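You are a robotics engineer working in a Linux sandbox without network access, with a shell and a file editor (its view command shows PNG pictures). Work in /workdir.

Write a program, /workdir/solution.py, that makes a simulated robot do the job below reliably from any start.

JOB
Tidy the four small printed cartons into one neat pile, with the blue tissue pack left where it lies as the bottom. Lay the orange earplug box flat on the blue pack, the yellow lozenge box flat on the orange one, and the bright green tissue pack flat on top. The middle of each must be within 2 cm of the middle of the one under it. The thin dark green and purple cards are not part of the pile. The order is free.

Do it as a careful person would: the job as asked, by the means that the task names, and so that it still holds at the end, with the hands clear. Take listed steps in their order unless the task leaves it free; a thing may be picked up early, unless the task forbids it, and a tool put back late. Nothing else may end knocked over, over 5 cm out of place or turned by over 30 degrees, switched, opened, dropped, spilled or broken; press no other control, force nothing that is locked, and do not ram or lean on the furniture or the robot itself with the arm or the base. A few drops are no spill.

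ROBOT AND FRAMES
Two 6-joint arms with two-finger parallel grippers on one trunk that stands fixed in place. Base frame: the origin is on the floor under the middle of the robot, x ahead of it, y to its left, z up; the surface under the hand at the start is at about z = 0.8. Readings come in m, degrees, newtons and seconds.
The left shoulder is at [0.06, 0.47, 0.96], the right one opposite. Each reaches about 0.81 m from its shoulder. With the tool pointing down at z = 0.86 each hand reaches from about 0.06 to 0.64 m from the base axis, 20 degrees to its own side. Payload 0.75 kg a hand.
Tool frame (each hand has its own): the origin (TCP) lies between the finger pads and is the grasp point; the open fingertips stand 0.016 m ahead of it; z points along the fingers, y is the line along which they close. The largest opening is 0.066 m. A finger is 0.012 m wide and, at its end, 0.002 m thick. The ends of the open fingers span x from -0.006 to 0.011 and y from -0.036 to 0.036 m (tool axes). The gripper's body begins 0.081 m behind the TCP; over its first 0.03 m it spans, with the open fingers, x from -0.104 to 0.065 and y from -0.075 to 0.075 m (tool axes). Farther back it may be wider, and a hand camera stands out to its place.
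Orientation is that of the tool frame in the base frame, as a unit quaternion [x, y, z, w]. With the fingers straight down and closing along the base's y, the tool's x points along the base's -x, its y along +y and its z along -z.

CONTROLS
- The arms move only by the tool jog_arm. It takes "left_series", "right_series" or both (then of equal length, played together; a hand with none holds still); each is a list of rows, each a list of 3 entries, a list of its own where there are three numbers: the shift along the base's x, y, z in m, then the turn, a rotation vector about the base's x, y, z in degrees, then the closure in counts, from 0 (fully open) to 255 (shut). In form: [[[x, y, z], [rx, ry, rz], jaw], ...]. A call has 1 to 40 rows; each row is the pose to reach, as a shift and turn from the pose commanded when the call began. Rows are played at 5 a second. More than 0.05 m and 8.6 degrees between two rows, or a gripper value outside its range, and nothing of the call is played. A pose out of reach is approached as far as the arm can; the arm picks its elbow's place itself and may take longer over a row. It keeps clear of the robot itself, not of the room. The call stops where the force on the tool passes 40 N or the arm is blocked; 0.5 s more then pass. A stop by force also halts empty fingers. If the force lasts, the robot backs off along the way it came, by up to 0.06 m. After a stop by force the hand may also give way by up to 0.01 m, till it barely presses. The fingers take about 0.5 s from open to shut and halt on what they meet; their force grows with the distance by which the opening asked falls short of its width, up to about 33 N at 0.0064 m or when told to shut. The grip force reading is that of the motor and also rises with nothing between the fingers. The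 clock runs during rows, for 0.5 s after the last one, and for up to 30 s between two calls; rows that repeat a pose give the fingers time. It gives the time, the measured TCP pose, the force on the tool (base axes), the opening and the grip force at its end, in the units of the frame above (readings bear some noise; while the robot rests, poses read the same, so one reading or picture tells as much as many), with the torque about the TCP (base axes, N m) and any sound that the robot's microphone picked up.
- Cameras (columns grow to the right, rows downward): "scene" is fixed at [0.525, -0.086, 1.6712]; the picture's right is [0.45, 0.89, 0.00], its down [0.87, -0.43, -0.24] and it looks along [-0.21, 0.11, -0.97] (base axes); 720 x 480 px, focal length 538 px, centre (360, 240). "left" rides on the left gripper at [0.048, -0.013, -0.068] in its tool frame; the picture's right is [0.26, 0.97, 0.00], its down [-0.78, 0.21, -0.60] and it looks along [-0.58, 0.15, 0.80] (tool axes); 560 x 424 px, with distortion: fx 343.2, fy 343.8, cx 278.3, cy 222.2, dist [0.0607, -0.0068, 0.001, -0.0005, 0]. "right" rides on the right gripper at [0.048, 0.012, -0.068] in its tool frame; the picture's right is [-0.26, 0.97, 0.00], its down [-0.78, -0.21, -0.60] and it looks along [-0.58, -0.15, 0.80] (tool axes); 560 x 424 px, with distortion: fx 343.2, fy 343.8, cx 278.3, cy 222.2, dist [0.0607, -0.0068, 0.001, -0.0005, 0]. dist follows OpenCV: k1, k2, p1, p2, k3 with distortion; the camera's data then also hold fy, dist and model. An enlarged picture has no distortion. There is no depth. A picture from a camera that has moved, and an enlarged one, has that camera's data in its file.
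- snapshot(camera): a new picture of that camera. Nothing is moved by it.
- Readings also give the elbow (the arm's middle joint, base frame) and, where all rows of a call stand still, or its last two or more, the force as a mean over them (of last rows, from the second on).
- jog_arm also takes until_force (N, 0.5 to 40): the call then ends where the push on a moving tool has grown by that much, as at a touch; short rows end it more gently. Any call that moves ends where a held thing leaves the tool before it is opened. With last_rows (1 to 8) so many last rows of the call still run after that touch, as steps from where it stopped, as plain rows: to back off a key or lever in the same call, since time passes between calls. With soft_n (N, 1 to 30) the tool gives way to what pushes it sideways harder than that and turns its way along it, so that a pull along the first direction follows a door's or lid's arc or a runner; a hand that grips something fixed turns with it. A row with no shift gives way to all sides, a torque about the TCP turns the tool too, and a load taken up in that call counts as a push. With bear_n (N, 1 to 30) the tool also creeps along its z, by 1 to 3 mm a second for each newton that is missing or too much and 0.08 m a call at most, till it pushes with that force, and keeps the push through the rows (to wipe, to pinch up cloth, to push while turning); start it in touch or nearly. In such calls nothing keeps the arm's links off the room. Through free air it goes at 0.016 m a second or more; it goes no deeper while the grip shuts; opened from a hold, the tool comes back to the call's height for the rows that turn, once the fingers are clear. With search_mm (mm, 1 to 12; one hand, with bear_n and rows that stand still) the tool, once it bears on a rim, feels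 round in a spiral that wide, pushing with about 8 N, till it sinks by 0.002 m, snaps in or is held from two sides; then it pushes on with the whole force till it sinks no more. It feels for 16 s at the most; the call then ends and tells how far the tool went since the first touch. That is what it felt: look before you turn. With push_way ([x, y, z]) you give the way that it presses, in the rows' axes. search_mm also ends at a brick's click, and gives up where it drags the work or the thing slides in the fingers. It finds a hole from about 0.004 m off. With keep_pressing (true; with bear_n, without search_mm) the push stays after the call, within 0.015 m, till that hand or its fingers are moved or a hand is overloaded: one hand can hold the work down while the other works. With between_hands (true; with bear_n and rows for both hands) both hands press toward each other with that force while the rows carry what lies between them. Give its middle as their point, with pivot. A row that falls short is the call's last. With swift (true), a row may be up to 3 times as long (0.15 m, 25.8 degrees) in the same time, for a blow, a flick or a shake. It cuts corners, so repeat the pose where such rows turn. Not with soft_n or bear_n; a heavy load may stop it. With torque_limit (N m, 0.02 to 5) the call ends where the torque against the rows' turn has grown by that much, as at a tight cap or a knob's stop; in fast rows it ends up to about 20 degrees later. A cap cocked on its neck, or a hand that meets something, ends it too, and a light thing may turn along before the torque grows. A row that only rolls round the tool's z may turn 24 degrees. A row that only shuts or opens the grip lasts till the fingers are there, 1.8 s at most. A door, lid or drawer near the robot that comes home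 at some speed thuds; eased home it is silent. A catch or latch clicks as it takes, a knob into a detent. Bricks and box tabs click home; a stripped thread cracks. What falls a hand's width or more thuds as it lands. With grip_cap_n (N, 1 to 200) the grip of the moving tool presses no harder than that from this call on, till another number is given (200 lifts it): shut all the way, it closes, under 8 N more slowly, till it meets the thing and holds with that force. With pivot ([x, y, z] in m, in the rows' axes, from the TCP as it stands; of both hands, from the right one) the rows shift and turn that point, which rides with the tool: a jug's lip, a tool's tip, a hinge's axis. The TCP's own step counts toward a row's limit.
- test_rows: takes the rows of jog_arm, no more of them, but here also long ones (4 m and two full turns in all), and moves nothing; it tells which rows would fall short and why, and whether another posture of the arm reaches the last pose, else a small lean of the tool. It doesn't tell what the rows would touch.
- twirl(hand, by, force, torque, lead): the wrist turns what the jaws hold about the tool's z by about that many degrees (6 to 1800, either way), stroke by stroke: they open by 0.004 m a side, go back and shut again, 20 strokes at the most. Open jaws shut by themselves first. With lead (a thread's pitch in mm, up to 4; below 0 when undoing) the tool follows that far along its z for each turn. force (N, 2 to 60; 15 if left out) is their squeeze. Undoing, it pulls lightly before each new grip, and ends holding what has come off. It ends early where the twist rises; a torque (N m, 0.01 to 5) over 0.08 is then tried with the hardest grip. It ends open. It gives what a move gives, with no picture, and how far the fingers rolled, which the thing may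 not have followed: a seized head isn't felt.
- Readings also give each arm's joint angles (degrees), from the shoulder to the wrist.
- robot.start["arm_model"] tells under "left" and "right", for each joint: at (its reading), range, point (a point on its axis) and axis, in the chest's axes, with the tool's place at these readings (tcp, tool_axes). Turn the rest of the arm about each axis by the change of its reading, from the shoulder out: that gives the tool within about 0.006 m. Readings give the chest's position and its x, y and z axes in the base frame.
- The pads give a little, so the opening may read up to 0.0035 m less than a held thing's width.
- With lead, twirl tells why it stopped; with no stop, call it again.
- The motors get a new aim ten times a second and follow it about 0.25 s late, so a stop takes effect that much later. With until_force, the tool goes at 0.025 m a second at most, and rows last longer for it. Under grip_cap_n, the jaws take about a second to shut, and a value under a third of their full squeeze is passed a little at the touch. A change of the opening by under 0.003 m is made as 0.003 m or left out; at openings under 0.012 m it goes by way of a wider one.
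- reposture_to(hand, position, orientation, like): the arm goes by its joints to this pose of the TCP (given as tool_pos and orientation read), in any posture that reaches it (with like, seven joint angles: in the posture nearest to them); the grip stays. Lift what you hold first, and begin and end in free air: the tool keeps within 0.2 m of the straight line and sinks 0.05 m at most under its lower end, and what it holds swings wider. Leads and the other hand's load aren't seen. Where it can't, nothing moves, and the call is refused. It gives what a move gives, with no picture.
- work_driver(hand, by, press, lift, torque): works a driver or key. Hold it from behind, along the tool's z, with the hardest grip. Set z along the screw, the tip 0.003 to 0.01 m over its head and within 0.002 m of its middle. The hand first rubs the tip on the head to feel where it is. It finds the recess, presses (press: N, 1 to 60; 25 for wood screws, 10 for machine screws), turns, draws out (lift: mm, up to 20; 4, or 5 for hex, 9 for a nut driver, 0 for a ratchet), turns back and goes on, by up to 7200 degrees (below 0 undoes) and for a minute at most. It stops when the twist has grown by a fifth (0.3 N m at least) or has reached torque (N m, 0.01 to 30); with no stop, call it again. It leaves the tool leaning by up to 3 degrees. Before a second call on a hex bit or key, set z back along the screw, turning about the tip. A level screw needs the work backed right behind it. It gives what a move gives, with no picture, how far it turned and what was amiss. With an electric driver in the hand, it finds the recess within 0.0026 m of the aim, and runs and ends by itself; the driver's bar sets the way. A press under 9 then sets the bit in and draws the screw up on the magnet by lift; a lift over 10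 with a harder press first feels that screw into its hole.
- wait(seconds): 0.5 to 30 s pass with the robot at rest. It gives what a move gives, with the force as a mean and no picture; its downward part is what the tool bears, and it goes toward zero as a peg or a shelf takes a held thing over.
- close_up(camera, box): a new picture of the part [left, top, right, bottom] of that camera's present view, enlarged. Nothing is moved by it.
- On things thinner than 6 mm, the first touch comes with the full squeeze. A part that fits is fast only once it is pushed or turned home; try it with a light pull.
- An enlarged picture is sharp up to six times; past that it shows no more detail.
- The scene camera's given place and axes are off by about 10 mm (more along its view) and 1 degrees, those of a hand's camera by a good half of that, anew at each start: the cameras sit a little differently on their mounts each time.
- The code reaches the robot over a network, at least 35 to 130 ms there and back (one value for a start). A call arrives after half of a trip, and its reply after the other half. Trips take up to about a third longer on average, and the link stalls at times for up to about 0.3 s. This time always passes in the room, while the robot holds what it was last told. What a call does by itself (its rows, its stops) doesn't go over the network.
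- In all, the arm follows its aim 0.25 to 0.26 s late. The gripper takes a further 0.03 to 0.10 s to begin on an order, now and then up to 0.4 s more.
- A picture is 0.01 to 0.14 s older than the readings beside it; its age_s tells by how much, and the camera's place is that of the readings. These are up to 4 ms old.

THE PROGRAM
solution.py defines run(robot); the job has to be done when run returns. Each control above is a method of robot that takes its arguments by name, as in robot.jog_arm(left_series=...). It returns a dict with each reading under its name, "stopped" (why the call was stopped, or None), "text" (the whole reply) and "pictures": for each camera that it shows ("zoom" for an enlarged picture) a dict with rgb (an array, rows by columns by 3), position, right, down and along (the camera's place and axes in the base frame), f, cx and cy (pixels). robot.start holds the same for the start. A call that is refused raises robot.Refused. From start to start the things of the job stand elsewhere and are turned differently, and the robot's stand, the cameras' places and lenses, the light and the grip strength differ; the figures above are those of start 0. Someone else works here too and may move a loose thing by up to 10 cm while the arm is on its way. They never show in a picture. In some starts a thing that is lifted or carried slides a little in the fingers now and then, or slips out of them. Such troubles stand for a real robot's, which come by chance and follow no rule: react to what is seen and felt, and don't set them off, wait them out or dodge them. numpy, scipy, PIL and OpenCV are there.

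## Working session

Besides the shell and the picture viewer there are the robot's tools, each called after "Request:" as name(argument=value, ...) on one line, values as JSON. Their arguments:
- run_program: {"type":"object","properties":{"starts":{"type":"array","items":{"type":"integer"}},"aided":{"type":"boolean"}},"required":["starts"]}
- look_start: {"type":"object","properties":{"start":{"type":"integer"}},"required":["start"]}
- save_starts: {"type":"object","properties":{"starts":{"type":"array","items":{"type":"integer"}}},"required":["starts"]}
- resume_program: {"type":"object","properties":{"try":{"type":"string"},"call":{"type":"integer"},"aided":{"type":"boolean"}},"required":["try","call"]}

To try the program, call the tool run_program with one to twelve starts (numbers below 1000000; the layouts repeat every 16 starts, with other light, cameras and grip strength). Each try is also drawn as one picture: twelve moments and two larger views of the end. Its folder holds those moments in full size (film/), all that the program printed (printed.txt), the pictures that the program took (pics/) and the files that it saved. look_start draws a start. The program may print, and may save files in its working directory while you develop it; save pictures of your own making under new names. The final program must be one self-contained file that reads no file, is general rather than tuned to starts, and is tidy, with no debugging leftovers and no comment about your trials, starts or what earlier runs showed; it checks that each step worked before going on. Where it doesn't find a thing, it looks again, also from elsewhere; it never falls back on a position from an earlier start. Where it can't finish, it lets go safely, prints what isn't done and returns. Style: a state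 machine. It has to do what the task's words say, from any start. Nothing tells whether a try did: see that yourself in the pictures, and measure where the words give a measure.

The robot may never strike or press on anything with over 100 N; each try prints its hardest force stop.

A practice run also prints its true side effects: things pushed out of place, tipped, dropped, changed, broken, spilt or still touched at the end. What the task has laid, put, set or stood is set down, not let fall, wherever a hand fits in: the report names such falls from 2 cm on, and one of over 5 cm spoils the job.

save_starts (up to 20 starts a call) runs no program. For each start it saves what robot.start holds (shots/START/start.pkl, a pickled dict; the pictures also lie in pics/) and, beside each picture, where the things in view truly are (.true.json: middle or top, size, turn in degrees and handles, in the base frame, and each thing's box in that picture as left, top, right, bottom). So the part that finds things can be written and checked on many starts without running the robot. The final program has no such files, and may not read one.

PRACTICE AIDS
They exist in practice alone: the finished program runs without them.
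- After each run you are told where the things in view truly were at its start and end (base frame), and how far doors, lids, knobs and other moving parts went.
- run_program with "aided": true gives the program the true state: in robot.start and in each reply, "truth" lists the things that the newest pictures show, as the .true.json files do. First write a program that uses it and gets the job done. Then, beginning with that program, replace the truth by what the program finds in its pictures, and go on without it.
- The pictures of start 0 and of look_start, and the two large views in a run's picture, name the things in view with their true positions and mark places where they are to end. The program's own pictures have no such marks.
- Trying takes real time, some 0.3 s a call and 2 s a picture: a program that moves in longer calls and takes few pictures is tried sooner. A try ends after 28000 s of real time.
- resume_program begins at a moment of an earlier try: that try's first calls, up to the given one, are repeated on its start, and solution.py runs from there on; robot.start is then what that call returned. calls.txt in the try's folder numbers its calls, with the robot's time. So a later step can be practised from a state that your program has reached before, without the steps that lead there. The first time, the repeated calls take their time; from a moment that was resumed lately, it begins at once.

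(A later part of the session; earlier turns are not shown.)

```bash
cd /workdir; cat src/e_arm.py src/f_plan.py
```

```text
# ---------------------------------------------------------------- the arms

DOWN = np.diag([-1.0, 1.0, -1.0])  # the tool's axes with the fingers straight down
UPPER_ARM, FOREARM, WRIST_TO_TCP = np.hypot(0.06, 0.3), 0.3, 0.2
SLACK = np.array([0.15, 0.35, 0.5, 0.1, 0.28, 0.12])  # degrees by which friction makes each joint trail its aim
SLACK_PER_METRE = np.array([0, 1.6, 0, 0, 0, 0])  # and how that grows as the arm reaches out


class Trouble(Exception):
    """A step didn't work out; the job goes on from a fresh look."""


def tool_axes(yaw, pitch, roll=0.0):
    """The tool's axes; at a positive pitch the fingers point ahead along the yaw."""
    angles = np.stack(np.broadcast_arrays(yaw, np.negative(pitch), roll), axis=-1)
    return Rotation.from_euler("ZYX", angles, degrees=True).as_matrix() @ DOWN


def tool_angles(pose):
    return Rotation.from_matrix(pose[:3, :3] @ DOWN).as_euler("ZYX", degrees=True) * (1, -1, 1)


def frames(positions, axes):
    poses = np.tile(np.eye(4), (len(axes), 1, 1))
    poses[:, :3, :3], poses[:, :3, 3] = axes, positions
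    return poses


def line(start, end, stride=0.028, laps=0):
    """Evenly spaced tool poses from start to end; laps adds whole turns to the shortest change of yaw."""
    first, change = tool_angles(start), (tool_angles(end) - tool_angles(start) + 180) % 360 - 180
    change[0] += 360 * laps
    shift = end[:3, 3] - start[:3, 3]
    count = int(max(np.linalg.norm(shift) / stride, np.linalg.norm(change) / 6)) + 1
    shares = np.arange(1, count + 1)[:, None] / count
    return frames(start[:3, 3] + shares * shift, tool_axes(*(first + shares * change).T))


class Arm:
    """The geometry of one arm. Its joints are the waist, the leans of upper arm and forearm, and the wrist's three."""

    def __init__(self, shoulder):
        self.shoulder = shoulder

    def wrists(self, poses):
        return poses[:, :3, 3] - WRIST_TO_TCP * poses[:, :3, 2]

    def joints(self, poses):
        x, y, z = (self.wrists(poses) - self.shoulder).T
        reach = np.clip(np.sqrt(x * x + y * y + z * z), 0.05, UPPER_ARM + FOREARM - 1e-4)
        waist = np.arctan2(y, x)
        lean = np.arctan2(np.hypot(x, y), z) - np.arccos(
            (UPPER_ARM ** 2 + reach ** 2 - FOREARM ** 2) / (2 * UPPER_ARM * reach))
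        bend = np.arccos((reach ** 2 - UPPER_ARM ** 2 - FOREARM ** 2) / (2 * UPPER_ARM * FOREARM))
        wrist = np.swapaxes(Rotation.from_euler("ZY", np.c_[waist, lean + bend]).as_matrix(), 1, 2) @ poses[:, :3, :3]
        return np.degrees(np.c_[waist, lean, bend, np.arctan2(wrist[:, 1, 2], wrist[:, 0, 2]),
                                np.arccos(np.clip(wrist[:, 2, 2], -1, 1)), np.arctan2(wrist[:, 2, 1], -wrist[:, 2, 0])])

    def within_reach(self, pose):
        """The pose, leaned toward the shoulder by as much as it takes to reach it."""
        axis = np.cross(pose[:3, 2], pose[:3, 3] - self.shoulder)
        poses = nudged(pose, np.arange(0, 12.1, 0.5)[:, None] * np.r_[0, 0, 0, axis / np.linalg.norm(axis)])
        reached = np.linalg.norm(self.wrists(poses) - self.shoulder, axis=1) < UPPER_ARM + FOREARM - 0.007
        return poses[reached.argmax() if reached.any() else -1]

    def elbows(self, joints):
        return self.shoulder + Rotation.from_euler("ZY", joints[:, :2], degrees=True).apply(UPPER_ARM * UP)

    def poses(self, joints):
        forearm = Rotation.from_euler("ZY", np.c_[joints[:, 0], joints[:, 1] + joints[:, 2]], degrees=True)
        tool = forearm * Rotation.from_euler("ZYZ", joints[:, 3:], degrees=True)
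        return frames(self.elbows(joints) + forearm.apply(FOREARM * UP) + tool.apply(WRIST_TO_TCP * UP), tool.as_matrix())


class Hand(Arm):
    """One arm with its gripper and camera."""

    def __init__(self, robot, name):
        start = robot.start
        super().__init__(np.array(start["chest position"]) + start["arm_model"][name]["point"][1])
        self.robot, self.name, self.side = robot, name, np.sign(self.shoulder[1])
        self.park = frame((0.0, 0.26 * self.side, TABLE + 0.15), tool_axes(-105 * self.side, 0))
        self.jaw = 0
        self.drag = np.zeros(6)  # the way in which each joint last moved, from -1 to 1
        self.mount, self.mount_support = None, 0.0
        self._note(start)

    def _note(self, reading):
        self.pose = frame(reading[f"{self.name}_tool_pos"], Rotation.from_quat(reading[f"{self.name}_orientation"]).as_matrix())
        self.width = reading[f"{self.name}_grip_width"]
        self.force = np.array(reading[f"{self.name}_wrist_force"])

    def _play(self, steps, **options):
        rows = [[step[:3].tolist(), step[3:].tolist(), self.jaw] for step in steps]
        reading = self.robot.jog_arm(**{f"{self.name}_series": rows}, **options)
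        self._note(reading)
        if reading["stopped"]:
            raise Trouble(f"the {self.name} arm was stopped: {reading['stopped']}")

    def follow(self, path):
        """Moves through closely spaced poses, aiming beyond them by as much as a reversing joint sticks."""
        for part in np.array_split(path, (len(path) + 7) // 8):
            joints = self.joints(np.r_[self.pose[None], part])
            slack = SLACK + SLACK_PER_METRE * np.linalg.norm((self.wrists(self.pose[None]) - self.shoulder)[0, :2])
            before, aims = self.drag, []
            for previous, wanted in zip(joints, joints[1:]):
                self.drag = np.clip(self.drag + np.clip((wanted - previous) / 0.12, -1.4, 1.4), -1, 1)
                aims.append(wanted + (self.drag - before) * slack)
            self._play([step_between(self.pose, aim) for aim in self.poses(np.array(aims + aims[-1:]))])

    def go(self, goal, stride=0.028):
        self.follow(line(self.pose, goal, stride))

    def settle(self, goal, stride=0.028, within=(0.0015, 0.0015, 0.002)):
        """Goes to a pose nearby and corrects what the soft joints leave over."""
        for _ in range(5):
            error = step_between(self.pose, goal)
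            if (abs(error[:3]) < within).all() and np.linalg.norm(error[3:]) < 1.0:
                return
            self.go(goal, stride)

    def set_jaw(self, jaw, **options):
        self.jaw = jaw
        self._play(np.zeros((3, 6)), **options)

    def look(self):
        """A view from the hand's camera; the open fingers in it tell how the camera sits on its mount."""
        picture = self.robot.snapshot(camera=self.name)["pictures"][self.name]
        if self.mount is None or (self.jaw == 0 and self.mount_support < 0.88):
            mount, support = find_mount(View(picture), self.pose)
            if self.mount is None or support > self.mount_support:
                self.mount, self.mount_support = mount, support
        view = View(picture)
        view.pose = self.pose @ self.mount
        for side in (-1, 1):
            view.hidden |= view.silhouette(apply(self.pose, finger_corners(side, self.width)))
        return view

    def draw_back(self):
        """From the starting pose straight back from the table, and on to the parking place."""
        x, y, z = self.pose[:3, 3]
        self.go(frame((min(x, 0.19), self.side * np.clip(self.side * y, 0.15, 0.24), max(z, TABLE + 0.2)), self.pose[:3, :3]))
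        self.go(self.park)

# ---------------------------------------------------------------- planning

PAD = np.array([0.005, 0.0, 0.008])  # the middle of the finger pads in the tool frame
TIP_HEIGHT = 0.0055  # how far the fingertips stay above a carton's underside
BACK_OFF, LIFT = 0.05, 0.02  # the straight ways to and from a carton: along the fingers, and upward
HOPELESS = 60.0  # a cost at which a pose is not worth trying
REGRIP_COST = 3.5  # the cost of putting a carton down on the way, to take it anew


def gripper_balls():
    """Balls (x, y, z, radius in the tool frame) that wrap the open fingers and the gripper's body."""
    balls = [(*point, 0.0) for side in (-1, 1) for share in (0, 0.15, 0.3, 0.5, 0.75, 1)
             for point in np.average(finger_corners(side, OPENING).reshape(2, 4, 3), 0, (1 - share, share))]
    for side in (-1, 1):
        balls += [(0.034, side * 0.048, -0.055, 0.01), (0.054, side * 0.0135, -0.076, 0.016)]
        balls += [(side * (0.032 - 0.17 * abs(y)), y, z, 0.006) for y in np.linspace(-0.072, 0.072, 7) for z in (-0.084, -0.102)]
        balls += [(x, side * 0.018, z, 0.006) for x in (-0.108, -0.085, -0.062) for z in (-0.098, -0.132)]
    return np.array(balls + [(0, 0, z, 0.042) for z in (-0.13, -0.165, -0.2)])


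def holds():
    """The ways to hold a carton across its width, as the tool's poses in the carton's frame, and their costs."""
    poses, costs = [], []
    for pitch, along in itertools.product(range(-30, 56, 5), (0, -0.01, 0.01, -0.02, 0.02)):
        axes = tool_axes(0, pitch)
        height = TIP_HEIGHT - HALF[2] - (FINGER[:4] @ axes[2]).min()
        poses.append(frame((along - axes[0] @ PAD, 0, height), axes))
        costs.append(((pitch - 12) / 45) ** 2 + (along / 0.016) ** 2)
    return np.array(poses), np.array(costs)


def leeways(rolls=(0,), skews=(0,), sideways=(0,)):
    """Small departures from a carton's pose, either way round, and their costs."""
    poses, costs = [], []
    for half_turn, roll, skew, aside in itertools.product((0, 180), rolls, skews, sideways):
        axes = turn("z", half_turn + skew) @ turn("x", roll)
        poses.append(frame((0, aside, height_of(frame(axes=axes)) - HALF[2]), axes))
        costs.append((roll / 7) ** 2 + 1.6 * (abs(skew) / 10) ** 0.9 + (aside / 0.005) ** 2)
    return np.array(poses), np.array(costs)


BALLS = gripper_balls()
HOLDS, HOLD_COSTS = holds()
EXACT = leeways()
PICKING = leeways((0, -5, 5, -10, 10), (0, -8, 8), (0, -0.003, 0.003))
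LAYING = leeways((0, -5, 5, -10, 10, -15, 15), (0, -6, 6, -12, 12, -20, 20, -30, 30, -45, 45, -65, 65, 90))


def shortfall(margin, wanted, least):
    """A cost that is 0 at the wanted margin, 1 at the least one, and soars beyond that."""
    share = np.maximum((wanted - margin) / (wanted - least), 0)
    return share ** 2 + 200 * np.maximum(share - 1, 0) ** 2


def gaps(points, obstacles):
    """The distance from each point to the nearest obstacle, negative within one."""
    least = np.full(points.shape[:-1], np.inf)
    for pose, half in obstacles:
        x, y, z = (abs(points @ axis - axis @ pose[:3, 3]) - size for axis, size in zip(pose[:3, :3].T, half))
        outside = np.sqrt(np.maximum(x, 0) ** 2 + np.maximum(y, 0) ** 2 + np.maximum(z, 0) ** 2)
        least = np.minimum(least, outside + np.minimum(np.maximum(np.maximum(x, y), z), 0))
    return least


def backed_off(poses, distance=BACK_OFF):
    return poses @ frame((0, 0, -distance))


def raised(poses, height):
    return frame((0, 0, height)) @ poses


@dataclass
class Move:
    name: str  # the carton that is moved
    onto: str  # the carton that it goes on, or None for the table
    target: np.ndarray  # the pose that it is to have
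    hand: Hand
    hold: np.ndarray  # the tool's pose in the carton's frame
    picking: np.ndarray  # the leeway taken at either end
    laying: np.ndarray
    cost: float

    @property
    def half_turn(self):
        """The turn of the carton's own frame, if it is taken the other way round."""
        return frame(axes=turn("z", 180 * (self.picking[0, 0] < 0)))

    @property
    def laid(self):
        """The carton's own frame within the target's."""
        return self.laying @ self.half_turn


class Planner:
    """Chooses grips and routes that keep the arms within their reach and clear of things."""

    def __init__(self, room, cartons):
        self.room, self.cartons = room, cartons

    def things(self, without=None):
        return self.room.low + [(pose, HALF) for name, pose in self.cartons.items() if name != without]

    def cost(self, hand, poses, things, clear=(0.008, -0.002), balls=BALLS):
        """How awkward each tool pose is; clear gives the wanted and the least distance from the things."""
        joints = hand.joints(poses)
        cost = (shortfall(UPPER_ARM + FOREARM - np.linalg.norm(hand.wrists(poses) - hand.shoulder, axis=1), 0.035, 0.011)
                + shortfall(175 - abs(joints[:, [3, 5]]).max(1), 25, 9) + shortfall(126 - joints[:, 4], 18, 7)
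                + shortfall(joints[:, 4], 32, 16) + shortfall(81 - joints[:, 1], 10, 3) + shortfall(160 - joints[:, 2], 15, 3))
        good = cost < HOPELESS
        points, wrists, elbows = apply(poses[good], balls[:, :3]), hand.wrists(poses[good]), hand.elbows(joints[good])
        forearm = wrists[:, None] + np.linspace(0, 1, 7)[:, None] * (elbows - wrists)[:, None]
        tall = np.minimum((gaps(points, self.room.tall) - balls[:, 3]).min(1), gaps(forearm, self.room.tall).min(1) - 0.04)
        floor = (points[..., 2] - balls[:, 3]).min(1) - TABLE
        cost[good] += (2 * shortfall(tall, 0.03, 0.008) + shortfall(floor, min(clear[0], 0.004), 0.0005)
                       + shortfall((gaps(points, things) - balls[:, 3]).min(1), *clear))
        return cost

    def berths(self, hand, carton, leeway, things):
        """For each hold, the least cost of working at a carton with this pose, and the leeway that gives it."""
        poses = (carton @ leeway[0][None] @ HOLDS[:, None]).reshape(-1, 4, 4)
        cost = self.cost(hand, poses, things)
        good = cost < HOPELESS
        for way in (backed_off(poses[good]), raised(poses[good], LIFT)) if good.any() else ():
            cost[good] = np.maximum(cost[good], self.cost(hand, way, things))
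        cost = cost.reshape(len(HOLDS), -1) + leeway[1]
        return cost.min(1), leeway[0][cost.argmin(1)]

    def _best(self, name, onto, target, picks, lays):
        options = []
        for hand in picks:
            costs = picks[hand][0] + lays[hand][0] + HOLD_COSTS
            k = costs.argmin()
            options.append(Move(name, onto, target, hand, HOLDS[k], picks[hand][1][k], lays[hand][1][k], costs[k]))
        return min(options, key=lambda move: move.cost)

    def free_spots(self, name):
        """Poses on the open table where the carton could be put down."""
        for x, y in itertools.product(np.arange(0.28, 0.56, 0.055), np.arange(-0.18, 0.19, 0.06)):
            place = np.array([[x, y, TABLE + HALF[2]]])
            if self.room.within(place[0], 0.07) and gaps(place, self.things(name) + self.room.tall)[0] > 0.065:
                yield from (lying(x, y, yaw) for yaw in (0, 45, -45))

    def move(self, hands, name, onto):
        """The next move toward having a carton lie on another one; onto None only clears it away."""
        things = self.things(name)
        picks = {hand: self.berths(hand, self.cartons[name], PICKING, things) for hand in hands}
        options = []
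        if onto:
            target = raised(self.cartons[onto], THICKNESS)
            lays = {hand: self.berths(hand, target, LAYING, things) for hand in hands}
            options.append(self._best(name, onto, target, picks, lays))
            if options[0].cost < REGRIP_COST + 1:
                return options[0]
        for spot in self.free_spots(name):
            stops = {hand: self.berths(hand, spot, EXACT, things) for hand in hands}
            options.append(self._best(name, None, spot, picks, stops))
            options[-1].cost += apart(spot, self.cartons[name])
            if onto:
                options[-1].cost += REGRIP_COST + self._best(name, onto, target, stops, lays).cost
        return min(options, key=lambda move: move.cost, default=None)

    def route(self, hand, goal, carried=None, in_hand=None):
        """The least awkward of many ways to the goal, as its corners and the laps of yaw on the way to each."""
        balls, things = BALLS, self.things(carried) + [PLATFORM]
        if carried:
            points = apply(in_hand, np.array(list(itertools.product((-1, -0.5, 0, 0.5, 1), (-1, 0, 1), (-1,)))) * HALF)
            balls = np.r_[BALLS, np.c_[points, np.zeros(len(points))]]
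        start, options = hand.pose, []
        for rise, laps in itertools.product((0.0, 0.025, 0.06, 0.12), (0, -1, 1)):
            if abs((tool_angles(goal)[0] - tool_angles(start)[0] + 180) % 360 - 180 + 360 * laps) > 330:
                continue
            height = max(start[2, 3], goal[2, 3]) + rise
            out, into = (raised(pose, height - pose[2, 3]) for pose in (start, goal))
            ways = [[(out, 0), (into, laps)], [(raised(start, rise), 0), (raised(goal, rise), laps)]]
            for x, y in itertools.product((0.27, 0.36, 0.45), (-0.12, 0.0, 0.12)):
                hub = (x, y, height)
                ways.append([(out, 0), (frame(hub, start[:3, :3]), 0), (frame(hub, goal[:3, :3]), laps), (into, 0)])
                ways.append([(out, 0), (frame(hub, goal[:3, :3]), laps), (into, 0)])
            options += [way + [(goal, 0)] for way in ways]
        paths = [through(start, way) for way in options]
        costs = self.cost(hand, np.concatenate(paths), things, (0.018, 0.003), balls)
        costs = np.split(costs, np.cumsum([len(path) for path in paths])[:-1])
        best = np.argmin([cost.sum() + 0.1 * len(cost) for cost in costs])
        if costs[best].max() > HOPELESS + max(costs[best][0], costs[best][-1]):
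            raise Trouble(f"there is no clear way for the {hand.name} arm")
        return options[best]


def through(start, way, stride=0.028):
    """The tool's poses along a route."""
    legs = []
    for corner, laps in way:
        if laps or abs(corner - start).max() > 1e-6 or not legs:
            legs.append(line(start, corner, stride, laps))
        start = corner
    return np.concatenate(legs)
```

```bash
cd /workdir; cat src/g_job.py; cat my/dev.py; cat my/build.sh
```

```text
# ---------------------------------------------------------------- the job

GRIP_FORCE = 8.0
CENTRED = 0.012  # a carton that lies farther off the middle of the one under it is laid again
MAX_TROUBLES, MAX_MOVES = 4, 8
ROUGH = (0.008, 0.008, 0.006, 4, 4, 4)  # how well a carton's pose is known at a hand's first look, and at later ones
FINE = (0.003, 0.003, 0.003, 2, 2, 2)


class State(Enum):
    START = auto()
    PARK = auto()
    SURVEY = auto()
    SEARCH = auto()
    ALIGN = auto()
    PLAN = auto()
    SIGHT_BASE = auto()
    APPROACH = auto()
    GRASP = auto()
    CARRY = auto()
    SET_DOWN = auto()
    RELEASE = auto()
    RECOVER = auto()
    GIVE_UP = auto()
    END = auto()


def lies_on(upper, lower):
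    return apart(upper, lower) < CENTRED and level_of(upper) == level_of(lower) + 1 and tilt(upper) < 6


def levelled(pose):
    """A carton that lies about flat, laid exactly flat on its level."""
    return lying(*pose[:2, 3], heading(pose), max(level_of(pose), 0)) if tilt(pose) < 6 else pose


def hover(pose, distance=BACK_OFF):
    return raised(backed_off(pose, distance), 0.012)


class Job:
    def __init__(self, robot):
        self.hands = [Hand(robot, name) for name in HANDS]
        self.scene = SceneCamera(robot)
        self.room, self.aligned = None, False
        self.cartons = {}  # poses by colour, as the scene camera last showed them
        self.wide = None  # that view
        self.prints = {}  # the cartons' printed faces, by colour
        self.move = None
        self.source = self.target = None  # the moved carton's poses at either end, as its hand's camera showed them
        self.in_hand = None  # its pose in the tool frame while it is held
        self.troubles = self.moves = 0

    def run(self):
        state = State.START
        while state is not State.END:
            try:
                state = getattr(self, state.name.lower())()
            except (Trouble, self.scene.robot.Refused) as trouble:
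                print(f"{state.name}: {trouble}")
                self.troubles += 1
                if state is State.GIVE_UP:
                    return
                state = State.RECOVER if self.troubles < MAX_TROUBLES else State.GIVE_UP

    # ---- states

    def start(self):
        for hand in self.hands:
            hand.draw_back()
        return State.SURVEY

    def park(self):
        for hand in self.hands:
            if apart(hand.pose, hand.park) > 0.04:
                self._travel(hand, hand.park)
        return State.SURVEY

    def survey(self):
        self.wide, self.cartons = self.scene.survey(self.cartons)
        self.room = Room(self.wide, list(self.cartons.values()))
        if len(self.cartons) < len(PILE):
            return State.SEARCH
        return State.PLAN if self.aligned else State.ALIGN

    def search(self):
        raise Trouble("a carton is not in sight")

    def align(self):
        """Looks at the most open carton from close by, to learn how far the scene camera's places are off."""
        planner, options = Planner(self.room, self.cartons), []
        for (name, pose), hand in itertools.product(self.cartons.items(), self.hands):
            costs, leeway = planner.berths(hand, pose, EXACT, planner.things(name))
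            k = (costs + HOLD_COSTS).argmin()
            cost = costs[k] + HOLD_COSTS[k] + shortfall(gaps(pose[None, :3, 3], self.room.tall)[0], 0.2, 0.1)
            options.append((cost, name, hand, pose @ leeway[k] @ HOLDS[k]))
        _, name, hand, grip = min(options, key=lambda option: option[0])
        self._read_prints(name)
        self._travel(hand, hover(grip, 0.07))
        seen = self._sight(hand, name, self.cartons[name], ROUGH, 0.06)
        tip = hand.pose[:3, 3]
        upright = Rotation.align_vectors(UP, seen[:3, 2] * np.sign(seen[2, 2]))[0]
        offset = (tip + upright.apply(seen[:3, 3] - tip) - self.cartons[name][:3, 3]) * (1, 1, 0)
        self.scene.correction += offset
        self.cartons = {name: shifted(pose, offset) for name, pose in self.cartons.items()}
        self.room.shift(offset)
        self.aligned = True
        return State.PARK

    def plan(self):
        todo = self._todo()
        if not todo:
            print("The pile is complete.")
            return State.END
        name, onto = todo[0], PILE[PILE.index(todo[0]) - 1]
        burdens = [other for other in todo for under in (self.cartons[name], self.cartons[onto])
                   if level_of(self.cartons[other]) > level_of(under) and overlap(self.cartons[other], under)]
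        if burdens:
            name, onto = max(burdens, key=lambda other: self.cartons[other][2, 3]), None
        self.move, self.moves = Planner(self.room, self.cartons).move(self.hands, name, onto), self.moves + 1
        if self.move is None or self.move.cost > HOPELESS or self.moves > MAX_MOVES:
            print(f"There is no good way to move the {name} carton.")
            return State.GIVE_UP
        self.target = self.move.target
        self._read_prints(name, self.move.onto)
        return State.SIGHT_BASE if self.move.onto else State.APPROACH

    def sight_base(self):
        """Measures the top of the pile with the empty hand, from the posture in which it will lay the carton."""
        move, base = self.move, self.cartons[self.move.onto]
        self._travel(move.hand, hover(base @ move.laying @ move.hold))
        base = self._sight(move.hand, move.onto, base, ROUGH, 0.025)
        move.hand.settle(move.hand.within_reach(hover(base @ move.laying @ move.hold, 0.04)))
        self.target = self._sight(move.hand, move.onto, base, FINE, 0.008) @ frame(THICKNESS * UP)
        return State.APPROACH

    def approach(self):
        move, hand, pose = self.move, self.move.hand, self.cartons[self.move.name]
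        grip = move.picking @ move.hold
        self._travel(hand, hover(pose @ grip))
        pose = self._sight(hand, move.name, pose, ROUGH, 0.025)
        for distance in (0.045, 0.025):
            hand.settle(hand.within_reach(backed_off(pose @ grip, distance)), 0.012)
            pose = self._sight(hand, move.name, pose, FINE, 0.008)
        goal = hand.within_reach(pose @ grip)
        hand.go(goal, 0.008)
        if (goal[:3, 3] - hand.pose[:3, 3]) @ goal[:3, 2] > 0.009:
            raise Trouble(f"the fingers don't get down beside the {move.name} carton")
        hand.settle(goal, 0.008, (0.0025, 0.0025, 0.002))
        self.source = pose
        return State.GRASP

    def grasp(self):
        hand = self.move.hand
        hand.set_jaw(255, grip_cap_n=GRIP_FORCE)
        self.in_hand = np.linalg.inv(self.move.half_turn @ self.move.hold)
        self._check_hold()
        hand.go(hand.within_reach(raised(hand.pose, LIFT)), 0.01)
        self._measure_hold()
        return State.CARRY

    def carry(self):
        move = self.move
        goal = self.target @ move.laid @ np.linalg.inv(self.in_hand)
        self._travel(move.hand, move.hand.within_reach(raised(goal, LIFT)))
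        self._measure_hold()
        return State.SET_DOWN

    def set_down(self):
        self._lower(self.target @ self.move.laid, 0.007 if self.move.onto else 0.018)
        return State.RELEASE

    def release(self):
        move, hand = self.move, self.move.hand
        laid = hand.pose @ self.in_hand
        self._let_go(hand)
        self.cartons[move.name] = levelled(move.target @ move.laid)
        laid = self._sight(hand, move.name, laid, ROUGH, 0.03)
        print(f"The {move.name} carton lies on {'the ' + move.onto + ' one' if move.onto else 'the table'}, "
              f"{1000 * apart(laid, self.target):.0f} mm from its place.")
        return State.PARK

    def recover(self):
        for hand in self.hands:
            if self.in_hand is not None and hand is self.move.hand and self._holds():
                back = self.source @ self.move.picking @ self.move.half_turn
                self._travel(hand, hand.within_reach(raised(back @ np.linalg.inv(self.in_hand), LIFT)))
                self._lower(back, 0.018)
            if hand.jaw or hand.pose[2, 3] < TABLE + 0.13:
                self._let_go(hand)
        return State.PARK if self.room else State.START

    def give_up(self):
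        print("Not done: " + ", ".join(f"the {name} carton isn't on the pile" for name in self._todo()) + ".")
        self.recover()
        return State.END

    # ---- steps that the states share

    def _todo(self):
        """The cartons that are not yet piled, the lowest first."""
        for count, (lower, upper) in enumerate(zip(PILE, PILE[1:]), 1):
            if not (lower in self.cartons and upper in self.cartons and lies_on(self.cartons[upper], self.cartons[lower])):
                return PILE[count:]
        return ()

    def _read_prints(self, *names):
        self.prints = {name: self.scene.read_print(self.wide, name, self.cartons[name]) for name in names if name}

    def _travel(self, hand, goal):
        carried = self.move.name if self.in_hand is not None and hand is self.move.hand else None
        way = Planner(self.room, self.cartons).route(hand, goal, carried, self.in_hand)
        path = through(hand.pose, way, 0.018 if carried else 0.028)
        hand.follow(path)
        hand.settle(goal, within=(0.005, 0.005, 0.005))

    def _sight(self, hand, name, expected, spread, tolerance):
        """A carton's pose as the hand's camera shows it, if it still lies about where it is expected."""
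        fit = CartonFit(hand.look(), name, faces=self.prints[name])
        sighting = fit.near(expected, spread)
        if not sighting.sound:
            guesses = [frame((*place[:2], expected[2, 3]), expected[:3, :3]) for place in fit.patches(expected[2, 3] + HALF[2])]
            sighting = max([sighting] + [fit.near(guess, (0.014, 0.014, 0.006, 4, 4, 6)) for guess in guesses[:2]],
                           key=lambda option: option.merit)
        if sighting.support < 0.45 or apart(sighting.pose, expected) > tolerance or twist(sighting.pose, expected) > 15:
            raise Trouble(f"the {name} carton isn't seen where it lay")
        self.prints[name] = self.prints[name][:1] + [face for face in read_print(fit.view, sighting.pose) if face[0][2] == 0]
        return sighting.pose

    def _holds(self):
        return abs(self.move.hand.width - 2 * HALF[1]) < 0.006

    def _check_hold(self):
        if not self._holds():
            raise Trouble(f"the {self.move.name} carton isn't between the fingers")

    def _measure_hold(self):
        """Looks how the carton sits between the fingers."""
        hand = self.move.hand
        self._check_hold()
        view = hand.look()
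        view.pose = hand.mount
        sighting = CartonFit(view, self.move.name, faces=self.prints[self.move.name]).near(self.in_hand, (0.005, 0.002, 0.004, 1.5, 6, 1.5))
        if sighting.sound:
            self.in_hand = sighting.pose

    def _lower(self, place, depth):
        """Lowers the held carton till it rests; that has to be within depth of this pose."""
        hand = self.move.hand
        hand.settle(hand.within_reach(raised(place @ np.linalg.inv(self.in_hand), depth + 0.004)), 0.008)
        self._measure_hold()
        goal, lag = hand.within_reach(place @ np.linalg.inv(self.in_hand)), 0.0
        while True:
            gap = hand.pose[2, 3] - goal[2, 3]
            if lag > (0.004 if gap < depth else 0.012):
                break
            if gap < -depth:
                raise Trouble(f"nothing bears the {self.move.name} carton")
            hand.go(raised(hand.pose, -0.002))
            self._check_hold()
            lag = max(0.0, lag + 0.0016 - (goal[2, 3] + gap - hand.pose[2, 3]))
        if gap > depth:
            raise Trouble(f"something is in the way of the {self.move.name} carton")

    def _let_go(self, hand):
        self.in_hand = None
        hand.set_jaw(0)
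        hand.go(backed_off(hand.pose), 0.01)
        hand.go(hand.within_reach(raised(hand.pose, 0.012)))


def run(robot):
    Job(robot).run()


# ---------------- development harness (not part of the final program)
import pickle, time, traceback
LOG=[]; NOW={}
def _rec(kind,**k): LOG.append(dict(kind=kind,t=NOW.get('t'),n=NOW.get('n'),state=NOW.get('state'),**k))
class _Spy:
    def __init__(s,robot): s._r=robot; s.start=robot.start; s.Refused=robot.Refused; NOW['n']=0
    def __getattr__(s,name):
        f=getattr(s._r,name)
        def call(**k):
            NOW['n']+=1; r=f(**k); NOW['t']=r.get('t',NOW.get('t'))
            if 'truth' in r: NOW['truth']=r['truth']
            _rec('call',name=name,args=k,reply={a:b for a,b in r.items() if a not in('pictures','text','truth')},
                 truth=[t for t in r.get('truth',[]) if t.get('size',[0,0,0])[2]==.025 or 'pack' in t['name'] or 'box' in t['name']],
                 pics={c:dict(p,rgb=cv2.imencode('.png',p['rgb'])[1]) for c,p in r.get('pictures',{}).items()})
            return r
        return call
def _wrap(cls,name,after):
    f=getattr(cls,name)
    def g(self,*a,**k):
        out=f(self,*a,**k); after(self,out,*a,**k); return out
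    setattr(cls,name,g)
_wrap(CartonFit,'__init__',lambda s,out,view,name,*a,**k:setattr(s,'_name',name))
def _sv(s): return None if s is None else dict(pose=s.pose,support=s.support,seen=s.seen,printed=s.printed,fill=s.fill,cover=s.cover)
_wrap(CartonFit,'near',lambda s,out,prior,spread:_rec('near',prior=prior,spread=spread,cam=s.view.pose,name=s._name,faces=[(n,f.points,f.inward,f.rim,f.change) for n,f in s.faces],**_sv(out)))
_wrap(SceneCamera,'survey',lambda s,out,earlier:_rec('survey',cartons=dict(out[1]),earlier=dict(earlier),corr=s.correction.copy()))
_wrap(Hand,'look',lambda s,out:_rec('look',hand=s.name,tool=s.pose,mount=s.mount,ms=s.mount_support,width=s.width))
_wrap(Hand,'follow',lambda s,out,path:_rec('follow',hand=s.name,goal=path[-1],pose=s.pose,force=s.force,rows=len(path)))
def _state(name):
    f=getattr(Job,name)
    def g(self):
        NOW['state']=name
        try: return f(self)
        finally:
            m=self.move
            _rec('state',cartons=dict(self.cartons),in_hand=self.in_hand,source=self.source,target=self.target,corr=self.scene.correction.copy(),
                 room=self.room and dict(self.room.__dict__),move=m and dict(m.__dict__,hand=m.hand.name))
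    setattr(Job,name,g)
for _s in State:
    if _s is not State.END: _state(_s.name.lower())
#HOOK
def run(robot):
    try: Job(_Spy(robot)).run()
    finally: pickle.dump(LOG,open('log.pkl','wb'))
#!/bin/bash
# build.sh [dev [extra.py]]
cd /workdir; cat src/[a-z]_*.py > solution.py
if [ "$1" = dev ]; then cat my/dev.py >> solution.py; [ -n "$2" ] && cat my/$2 >> solution.py; fi
python -c "import ast;ast.parse(open('/workdir/solution.py').read())"; wc -l solution.py
```

```bash
cd /workdir; cat my/an.py; cat my/lib.py; cat my/tools.py; nproc; free -g
```

```text
from lib import *
import sys
def load(run):
    d=sorted(glob.glob(f'/workdir/runs/*{run}'))[-1] if not run.startswith('/') else run
    return pickle.load(open(d+'/log.pkl','rb'))
def pic(e):
    p=list(e['pics'].values())[0]; return dict(p,rgb=cv2.imdecode(p['rgb'],1))
def f6(v): return '['+' '.join('%.1f'%x for x in v*MM)+']'
def pz(p): return '(%.3f %.3f %.3f h%.0f t%.1f)'%(*p[:3,3],heading(p),tilt(p))
def dump(L,lo=0,hi=10**9,kinds=('near','survey','follow','state','look')):
    for e in L:
        if not lo<=e['n']<=hi or e['kind'] not in kinds: continue
        h=f"{e['n']:3d} {e['state'][:6]:6s} "
        k=e['kind']
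        if k=='near': print(h,'near d',f6(step_between(e['prior'],e['pose'])),'sup %.2f seen %.2f prn %.2f fill %.2f cov %.2f'%(e['support'],e['seen'],e.get('printed',0),e['fill'],e['cover']))
        if k=='survey': print(h,' '.join(n[0]+pz(p) for n,p in e['cartons'].items()))
        if k=='follow': print(h,'move',e['hand'][0],e['rows'],'err',f6(step_between(e['goal'],e['pose'])),'z %.4f'%e['pose'][2,3],'F',e['force'])
        if k=='look': print(h,'look',e['hand'][0],'ms %.2f'%e['ms'],pz(e['tool']))
        if k=='state' and e['state'] in('plan','align'): 
            m=e['move']; print(h,'corr',e['corr'].round(3),m and (m['name'],m['onto'],m['hand'],'p%.0f'%tool_angles(m['hold'])[1],'c%.1f'%m['cost']))
def overlays(L,ns,path='a.png',cols=3,scale=.8):
    ims=[]
    for n in ns:
        c=[e for e in L if e['n']==n and e['kind']=='call'][0]
        v=View(pic(c)); im=gam(v.rgb.clip(0,255),.8).copy()
        for e in L:
            if e['n']==n and e['kind']=='near': v.pose=e['cam']; draw(im,v,e['prior'],(0,255,255)); draw(im,v,e['pose'],faces=e.get('faces',()))
        if c['state']=='survey':
            e=[e for e in L if e['n']>=n and e['kind']=='survey'][0]; v.pose=shifted(View(pic(c)).pose,e['corr'])
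            for p in e['cartons'].values(): draw(im,v,p)
        cv2.putText(im,f"{n} {c['state']}",(5,20),0,.6,(255,255,255),2); ims.append(im)
    grid(ims,cols,path,scale)
if __name__=='__main__':
    L=load(sys.argv[1]); a=sys.argv[2:]
    if a and a[0]=='pic': overlays(L,[int(x) for x in a[1:]])
    else: dump(L,*[int(x) for x in a[:2]],**({'kinds':a[2].split(',')} if len(a)>2 else {}))
import sys,glob; sys.path.insert(0,'/workdir/my')
from tools import *
for _f in sorted(glob.glob('/workdir/src/[a-z]_*.py')): exec(compile(open(_f).read(),_f,'exec'))
def tposes(things):
    out={}
    for t in things:
        if 'size' in t and t['size'][2]==.025:
            k={'earplug box':'orange','lozenge box':'yellow'}.get(t['name'],'green' if t['yaw']==90 else 'blue')
            out[k]=lying(*t['centre'][:2],t['yaw']+90)
    return out
def draw(im,v,pose,col=(255,0,255),faces=()):
    f=CartonFit.__new__(CartonFit); f.view=v; f.faces=[(n,Outline(*r)) for n,*r in faces]; o=f.outline(pose)
    for p,pr in zip(v.project(apply(pose,o.points[:,0])),o.printed):
        if abs(p).max()<5000: cv2.circle(im,tuple(np.round(p*16).astype(int)),20,(0,255,0) if pr else col,-1,cv2.LINE_AA,4)
def tool_of(r,h): return frame(r[h+'_tool_pos'],Rot.from_quat(r[h+'_orientation']).as_matrix())
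MM=np.array([1e3,1e3,1e3,1,1,1])
import pickle, numpy as np, cv2, glob, json
from PIL import Image
from scipy.spatial.transform import Rotation as Rot
np.set_printoptions(precision=4,suppress=True,linewidth=160)
def grid(ims,cols,path,scale=1.0):
    ims=[cv2.resize(i,None,fx=scale,fy=scale,interpolation=cv2.INTER_AREA) if scale!=1 else i for i in ims]
    h=max(i.shape[0] for i in ims); w=max(i.shape[1] for i in ims)
    rows=-(-len(ims)//cols); out=np.zeros((rows*h,cols*w,3),np.uint8)
    for k,i in enumerate(ims): out[k//cols*h:k//cols*h+i.shape[0],k%cols*w:k%cols*w+i.shape[1]]=i
    Image.fromarray(out).save(path)
def gam(a,g=0.5): return (255*(a/255.)**g).astype(np.uint8)
def proj(p,X):
    X=np.atleast_2d(X)-p['position']; z=X@p['along']; x=X@p['right']/z; y=X@p['down']/z
    if 'dist' in p:
        k1,k2,p1,p2,k3=p['dist']; r=x*x+y*y; g=1+k1*r+k2*r*r
        x,y=x*g+2*p1*x*y+p2*(r+2*x*x), y*g+p1*(r+2*y*y)+2*p2*x*y
    return np.c_[p['f']*x+p['cx'],p.get('fy',p['f'])*y+p['cy']]
def ray(p,uv):
    K=np.array([[p['f'],0,p['cx']],[0,p.get('fy',p['f']),p['cy']],[0,0,1.]])
    xy=cv2.undistortPoints(np.array(uv,float).reshape(-1,1,2),K,np.array(p.get('dist',np.zeros(5)),float)).reshape(-1,2)
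    return xy[:,:1]*p['right']+xy[:,1:]*p['down']+p['along']
def onplane(p,uv,ax,v):
    d=ray(p,uv); return p['position']+d*((v-p['position'][ax])/d[:,ax])[:,None]
def start(i): return pickle.load(open(f'/workdir/shots/{i}/start.pkl','rb'))
def truth(i,c='scene'): return json.load(open(f'/workdir/shots/{i}/pics/000_{c}.true.json'))['things']
2
               total        used        free      shared  buff/cache   available
Mem:               3           0           3           0           0           3
Swap:              0           0           0
```

Request:
run_program(starts=[0,6], aided=true)

```text
start 0: the program ran to its end; ended at 219 s after 180 calls; force stops 0; side effects: none; picture: runs/010_start0/film.png
truly, at the start (base frame, m): earplug box middle [0.58, -0.063, 0.812], turned 90.0 degrees; tissue pack middle [0.47, 0.032, 0.812], turned -69.0 degrees; lozenge box middle [0.423, 0.115, 0.812], turned 90.0 degrees; tissue pack middle [0.393, -0.072, 0.812], turned 90.0 degrees; arcade game left button middle [0.385, -0.37, 0.882], slid to -0.0 (shut 0.0, open 0.003); arcade game right button middle [0.385, -0.415, 0.882], slid to -0.0 (shut 0.0, open 0.003); calculator plus key middle [0.341, 0.279, 0.824], slid to -0.0 (shut 0.0, open 0.002); calculator minus key middle [0.373, 0.279, 0.824], slid to -0.0 (shut 0.0, open 0.002); calculator times key middle [0.405, 0.279, 0.824], slid to -0.0 (shut 0.0, open 0.002); calculator divide key middle [0.437, 0.279, 0.824], slid to -0.0 (shut 0.0, open 0.002); calculator equals key middle [0.341, 0.313, 0.824], slid to -0.0 (shut 0.0, open 0.002); calculator three key middle [0.373, 0.313, 0.824], slid to -0.0 (shut 0.0, open 0.002); calculator six key middle [0.405, 0.313, 0.824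], slid to -0.0 (shut 0.0, open 0.002); calculator nine key middle [0.437, 0.313, 0.824], slid to -0.0 (shut 0.0, open 0.002); calculator zero key middle [0.341, 0.347, 0.824], slid to -0.0 (shut 0.0, open 0.002); calculator two key middle [0.373, 0.347, 0.824], slid to -0.0 (shut 0.0, open 0.002)
truly, at the end (base frame, m): earplug box middle [0.47, 0.032, 0.837], turned 112.0 degrees; tissue pack middle [0.471, 0.033, 0.812], turned -68.0 degrees; lozenge box middle [0.468, 0.025, 0.862], turned 110.0 degrees; tissue pack middle [0.466, 0.028, 0.887], turned 111.0 degrees; calculator plus key middle [0.341, 0.279, 0.824], slid to -0.0 (shut 0.0, open 0.002); calculator equals key middle [0.341, 0.313, 0.824], slid to -0.0 (shut 0.0, open 0.002); calculator zero key middle [0.341, 0.347, 0.824], slid to -0.0 (shut 0.0, open 0.002); calculator clear key middle [0.341, 0.381, 0.824], slid to -0.0 (shut 0.0, open 0.002); calculator minus key middle [0.373, 0.279, 0.824], slid to -0.0 (shut 0.0, open 0.002); calculator three key middle [0.373, 0.313, 0.824], slid to -0.0 (shut 0.0, open 0.002); calculator two key middle [0.373, 0.347, 0.824], slid to -0.0 (shut 0.0, open 0.002); arcade game left button middle [0.385, -0.37, 0.882], slid to -0.0 (shut 0.0, open 0.003); calculator one key middle [0.373, 0.381, 0.824], slid to -0.0 (shut 0.0, open 0.002); arcade game right button middle [0.385, -0.415, 0.882], slid to -0.0 (shut 0.0, open 0.003); calculator times key middle [0.405, 0.279, 0.824], slid to -0.0 (shut 0.0, open 0.002); calculator six key middle [0.405, 0.313, 0.824], slid to -0.0 (shut 0.0, open 0.002)
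truly, parts that move: arcade game left button slides from 0 (shut) to 3 (open) mm: -0 at the start, -0 to -0 on the way, -0 at the end; arcade game right button slides from 0 (shut) to 3 (open) mm: -0 at the start, -0 to -0 on the way, -0 at the end; calculator plus key slides from 0 (shut) to 2 (open) mm: -0 at the start, -0 to -0 on the way, -0 at the end; calculator minus key slides from 0 (shut) to 2 (open) mm: -0 at the start, -0 to -0 on the way, -0 at the end; calculator times key slides from 0 (shut) to 2 (open) mm: -0 at the start, -0 to -0 on the way, -0 at the end; calculator divide key slides from 0 (shut) to 2 (open) mm: -0 at the start, -0 to -0 on the way, -0 at the end; calculator equals key slides from 0 (shut) to 2 (open) mm: -0 at the start, -0 to -0 on the way, -0 at the end; calculator three key slides from 0 (shut) to 2 (open) mm: -0 at the start, -0 to -0 on the way, -0 at the end
APPROACH: the orange carton isn't seen where it lay
The orange carton lies on the blue one, 3 mm from its place.
The yellow carton lies on the orange one, 3 mm from its place.
The green carton lies on the yellow one, 6 mm from its place.
The pile is complete.

start 6: the program ran to its end; ended at 207 s after 163 calls; force stops 0; side effects: none; picture: runs/010_start6/film.png
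truly, at the start (base frame, m): earplug box middle [0.398, -0.145, 0.812], turned 90.0 degrees; tissue pack middle [0.39, 0.0, 0.812], turned 29.0 degrees; lozenge box middle [0.464, 0.121, 0.812], turned 90.0 degrees; tissue pack middle [0.265, -0.103, 0.812], turned 90.0 degrees; calculator minus key middle [0.323, 0.279, 0.824], slid to -0.0 (shut 0.0, open 0.002); calculator times key middle [0.355, 0.279, 0.824], slid to -0.0 (shut 0.0, open 0.002); calculator plus key middle [0.291, 0.279, 0.824], slid to -0.0 (shut 0.0, open 0.002); calculator divide key middle [0.387, 0.279, 0.824], slid to -0.0 (shut 0.0, open 0.002); calculator three key middle [0.323, 0.313, 0.824], slid to -0.0 (shut 0.0, open 0.002); calculator six key middle [0.355, 0.313, 0.824], slid to -0.0 (shut 0.0, open 0.002); calculator equals key middle [0.291, 0.313, 0.824], slid to -0.0 (shut 0.0, open 0.002); calculator nine key middle [0.387, 0.313, 0.824], slid to -0.0 (shut 0.0, open 0.002); calculator middle [0.37, 0.33, 0.811], turned -90.0 degrees; calculator two key middle [0.323, 0.347, 0.824], slid to -0.0 (shut 0.0, open 0.002); calculator five key middle [0.355, 0.347, 0.824], slid to -0.0 (shut 0.0, open 0.002); calculator zero key middle [0.291, 0.347, 0.824], slid to -0.0 (shut 0.0, open 0.002)
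truly, at the end (base frame, m): tissue pack middle [0.39, 0.0, 0.812], turned 28.0 degrees; lozenge box middle [0.388, -0.002, 0.862], turned 28.0 degrees; tissue pack middle [0.386, -0.004, 0.887], turned 29.0 degrees; calculator plus key middle [0.291, 0.279, 0.824], slid to -0.0 (shut 0.0, open 0.002); calculator equals key middle [0.291, 0.313, 0.824], slid to -0.0 (shut 0.0, open 0.002); calculator zero key middle [0.291, 0.347, 0.824], slid to -0.0 (shut 0.0, open 0.002); calculator clear key middle [0.291, 0.381, 0.824], slid to -0.0 (shut 0.0, open 0.002); calculator minus key middle [0.323, 0.279, 0.824], slid to -0.0 (shut 0.0, open 0.002); calculator three key middle [0.323, 0.313, 0.824], slid to -0.0 (shut 0.0, open 0.002); calculator two key middle [0.323, 0.347, 0.824], slid to -0.0 (shut 0.0, open 0.002); arcade game left button middle [0.335, -0.37, 0.882], slid to -0.0 (shut 0.0, open 0.003); calculator one key middle [0.323, 0.381, 0.824], slid to -0.0 (shut 0.0, open 0.002); arcade game right button middle [0.335, -0.415, 0.882], slid to -0.0 (shut 0.0, open 0.003); calculator times key middle [0.355, 0.279, 0.824], slid to -0.0 (shut 0.0, open 0.002); calculator six key middle [0.355, 0.313, 0.824], slid to -0.0 (shut 0.0, open 0.002); calculator five key middle [0.355, 0.347, 0.824], slid to -0.0 (shut 0.0, open 0.002)
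truly, parts that move: calculator minus key slides from 0 (shut) to 2 (open) mm: -0 at the start, -0 to -0 on the way, -0 at the end; calculator times key slides from 0 (shut) to 2 (open) mm: -0 at the start, -0 to -0 on the way, -0 at the end; calculator plus key slides from 0 (shut) to 2 (open) mm: -0 at the start, -0 to -0 on the way, -0 at the end; calculator divide key slides from 0 (shut) to 2 (open) mm: -0 at the start, -0 to -0 on the way, -0 at the end; calculator three key slides from 0 (shut) to 2 (open) mm: -0 at the start, -0 to -0 on the way, -0 at the end; calculator six key slides from 0 (shut) to 2 (open) mm: -0 at the start, -0 to -0 on the way, -0 at the end; calculator equals key slides from 0 (shut) to 2 (open) mm: -0 at the start, -0 to -0 on the way, -0 at the end; calculator nine key slides from 0 (shut) to 2 (open) mm: -0 at the start, -0 to -0 on the way, -0 at the end
The orange carton lies on the blue one, 3 mm from its place.
The yellow carton lies on the orange one, 1 mm from its place.
The green carton lies on the yellow one, 2 mm from its place.
The pile is complete.
```

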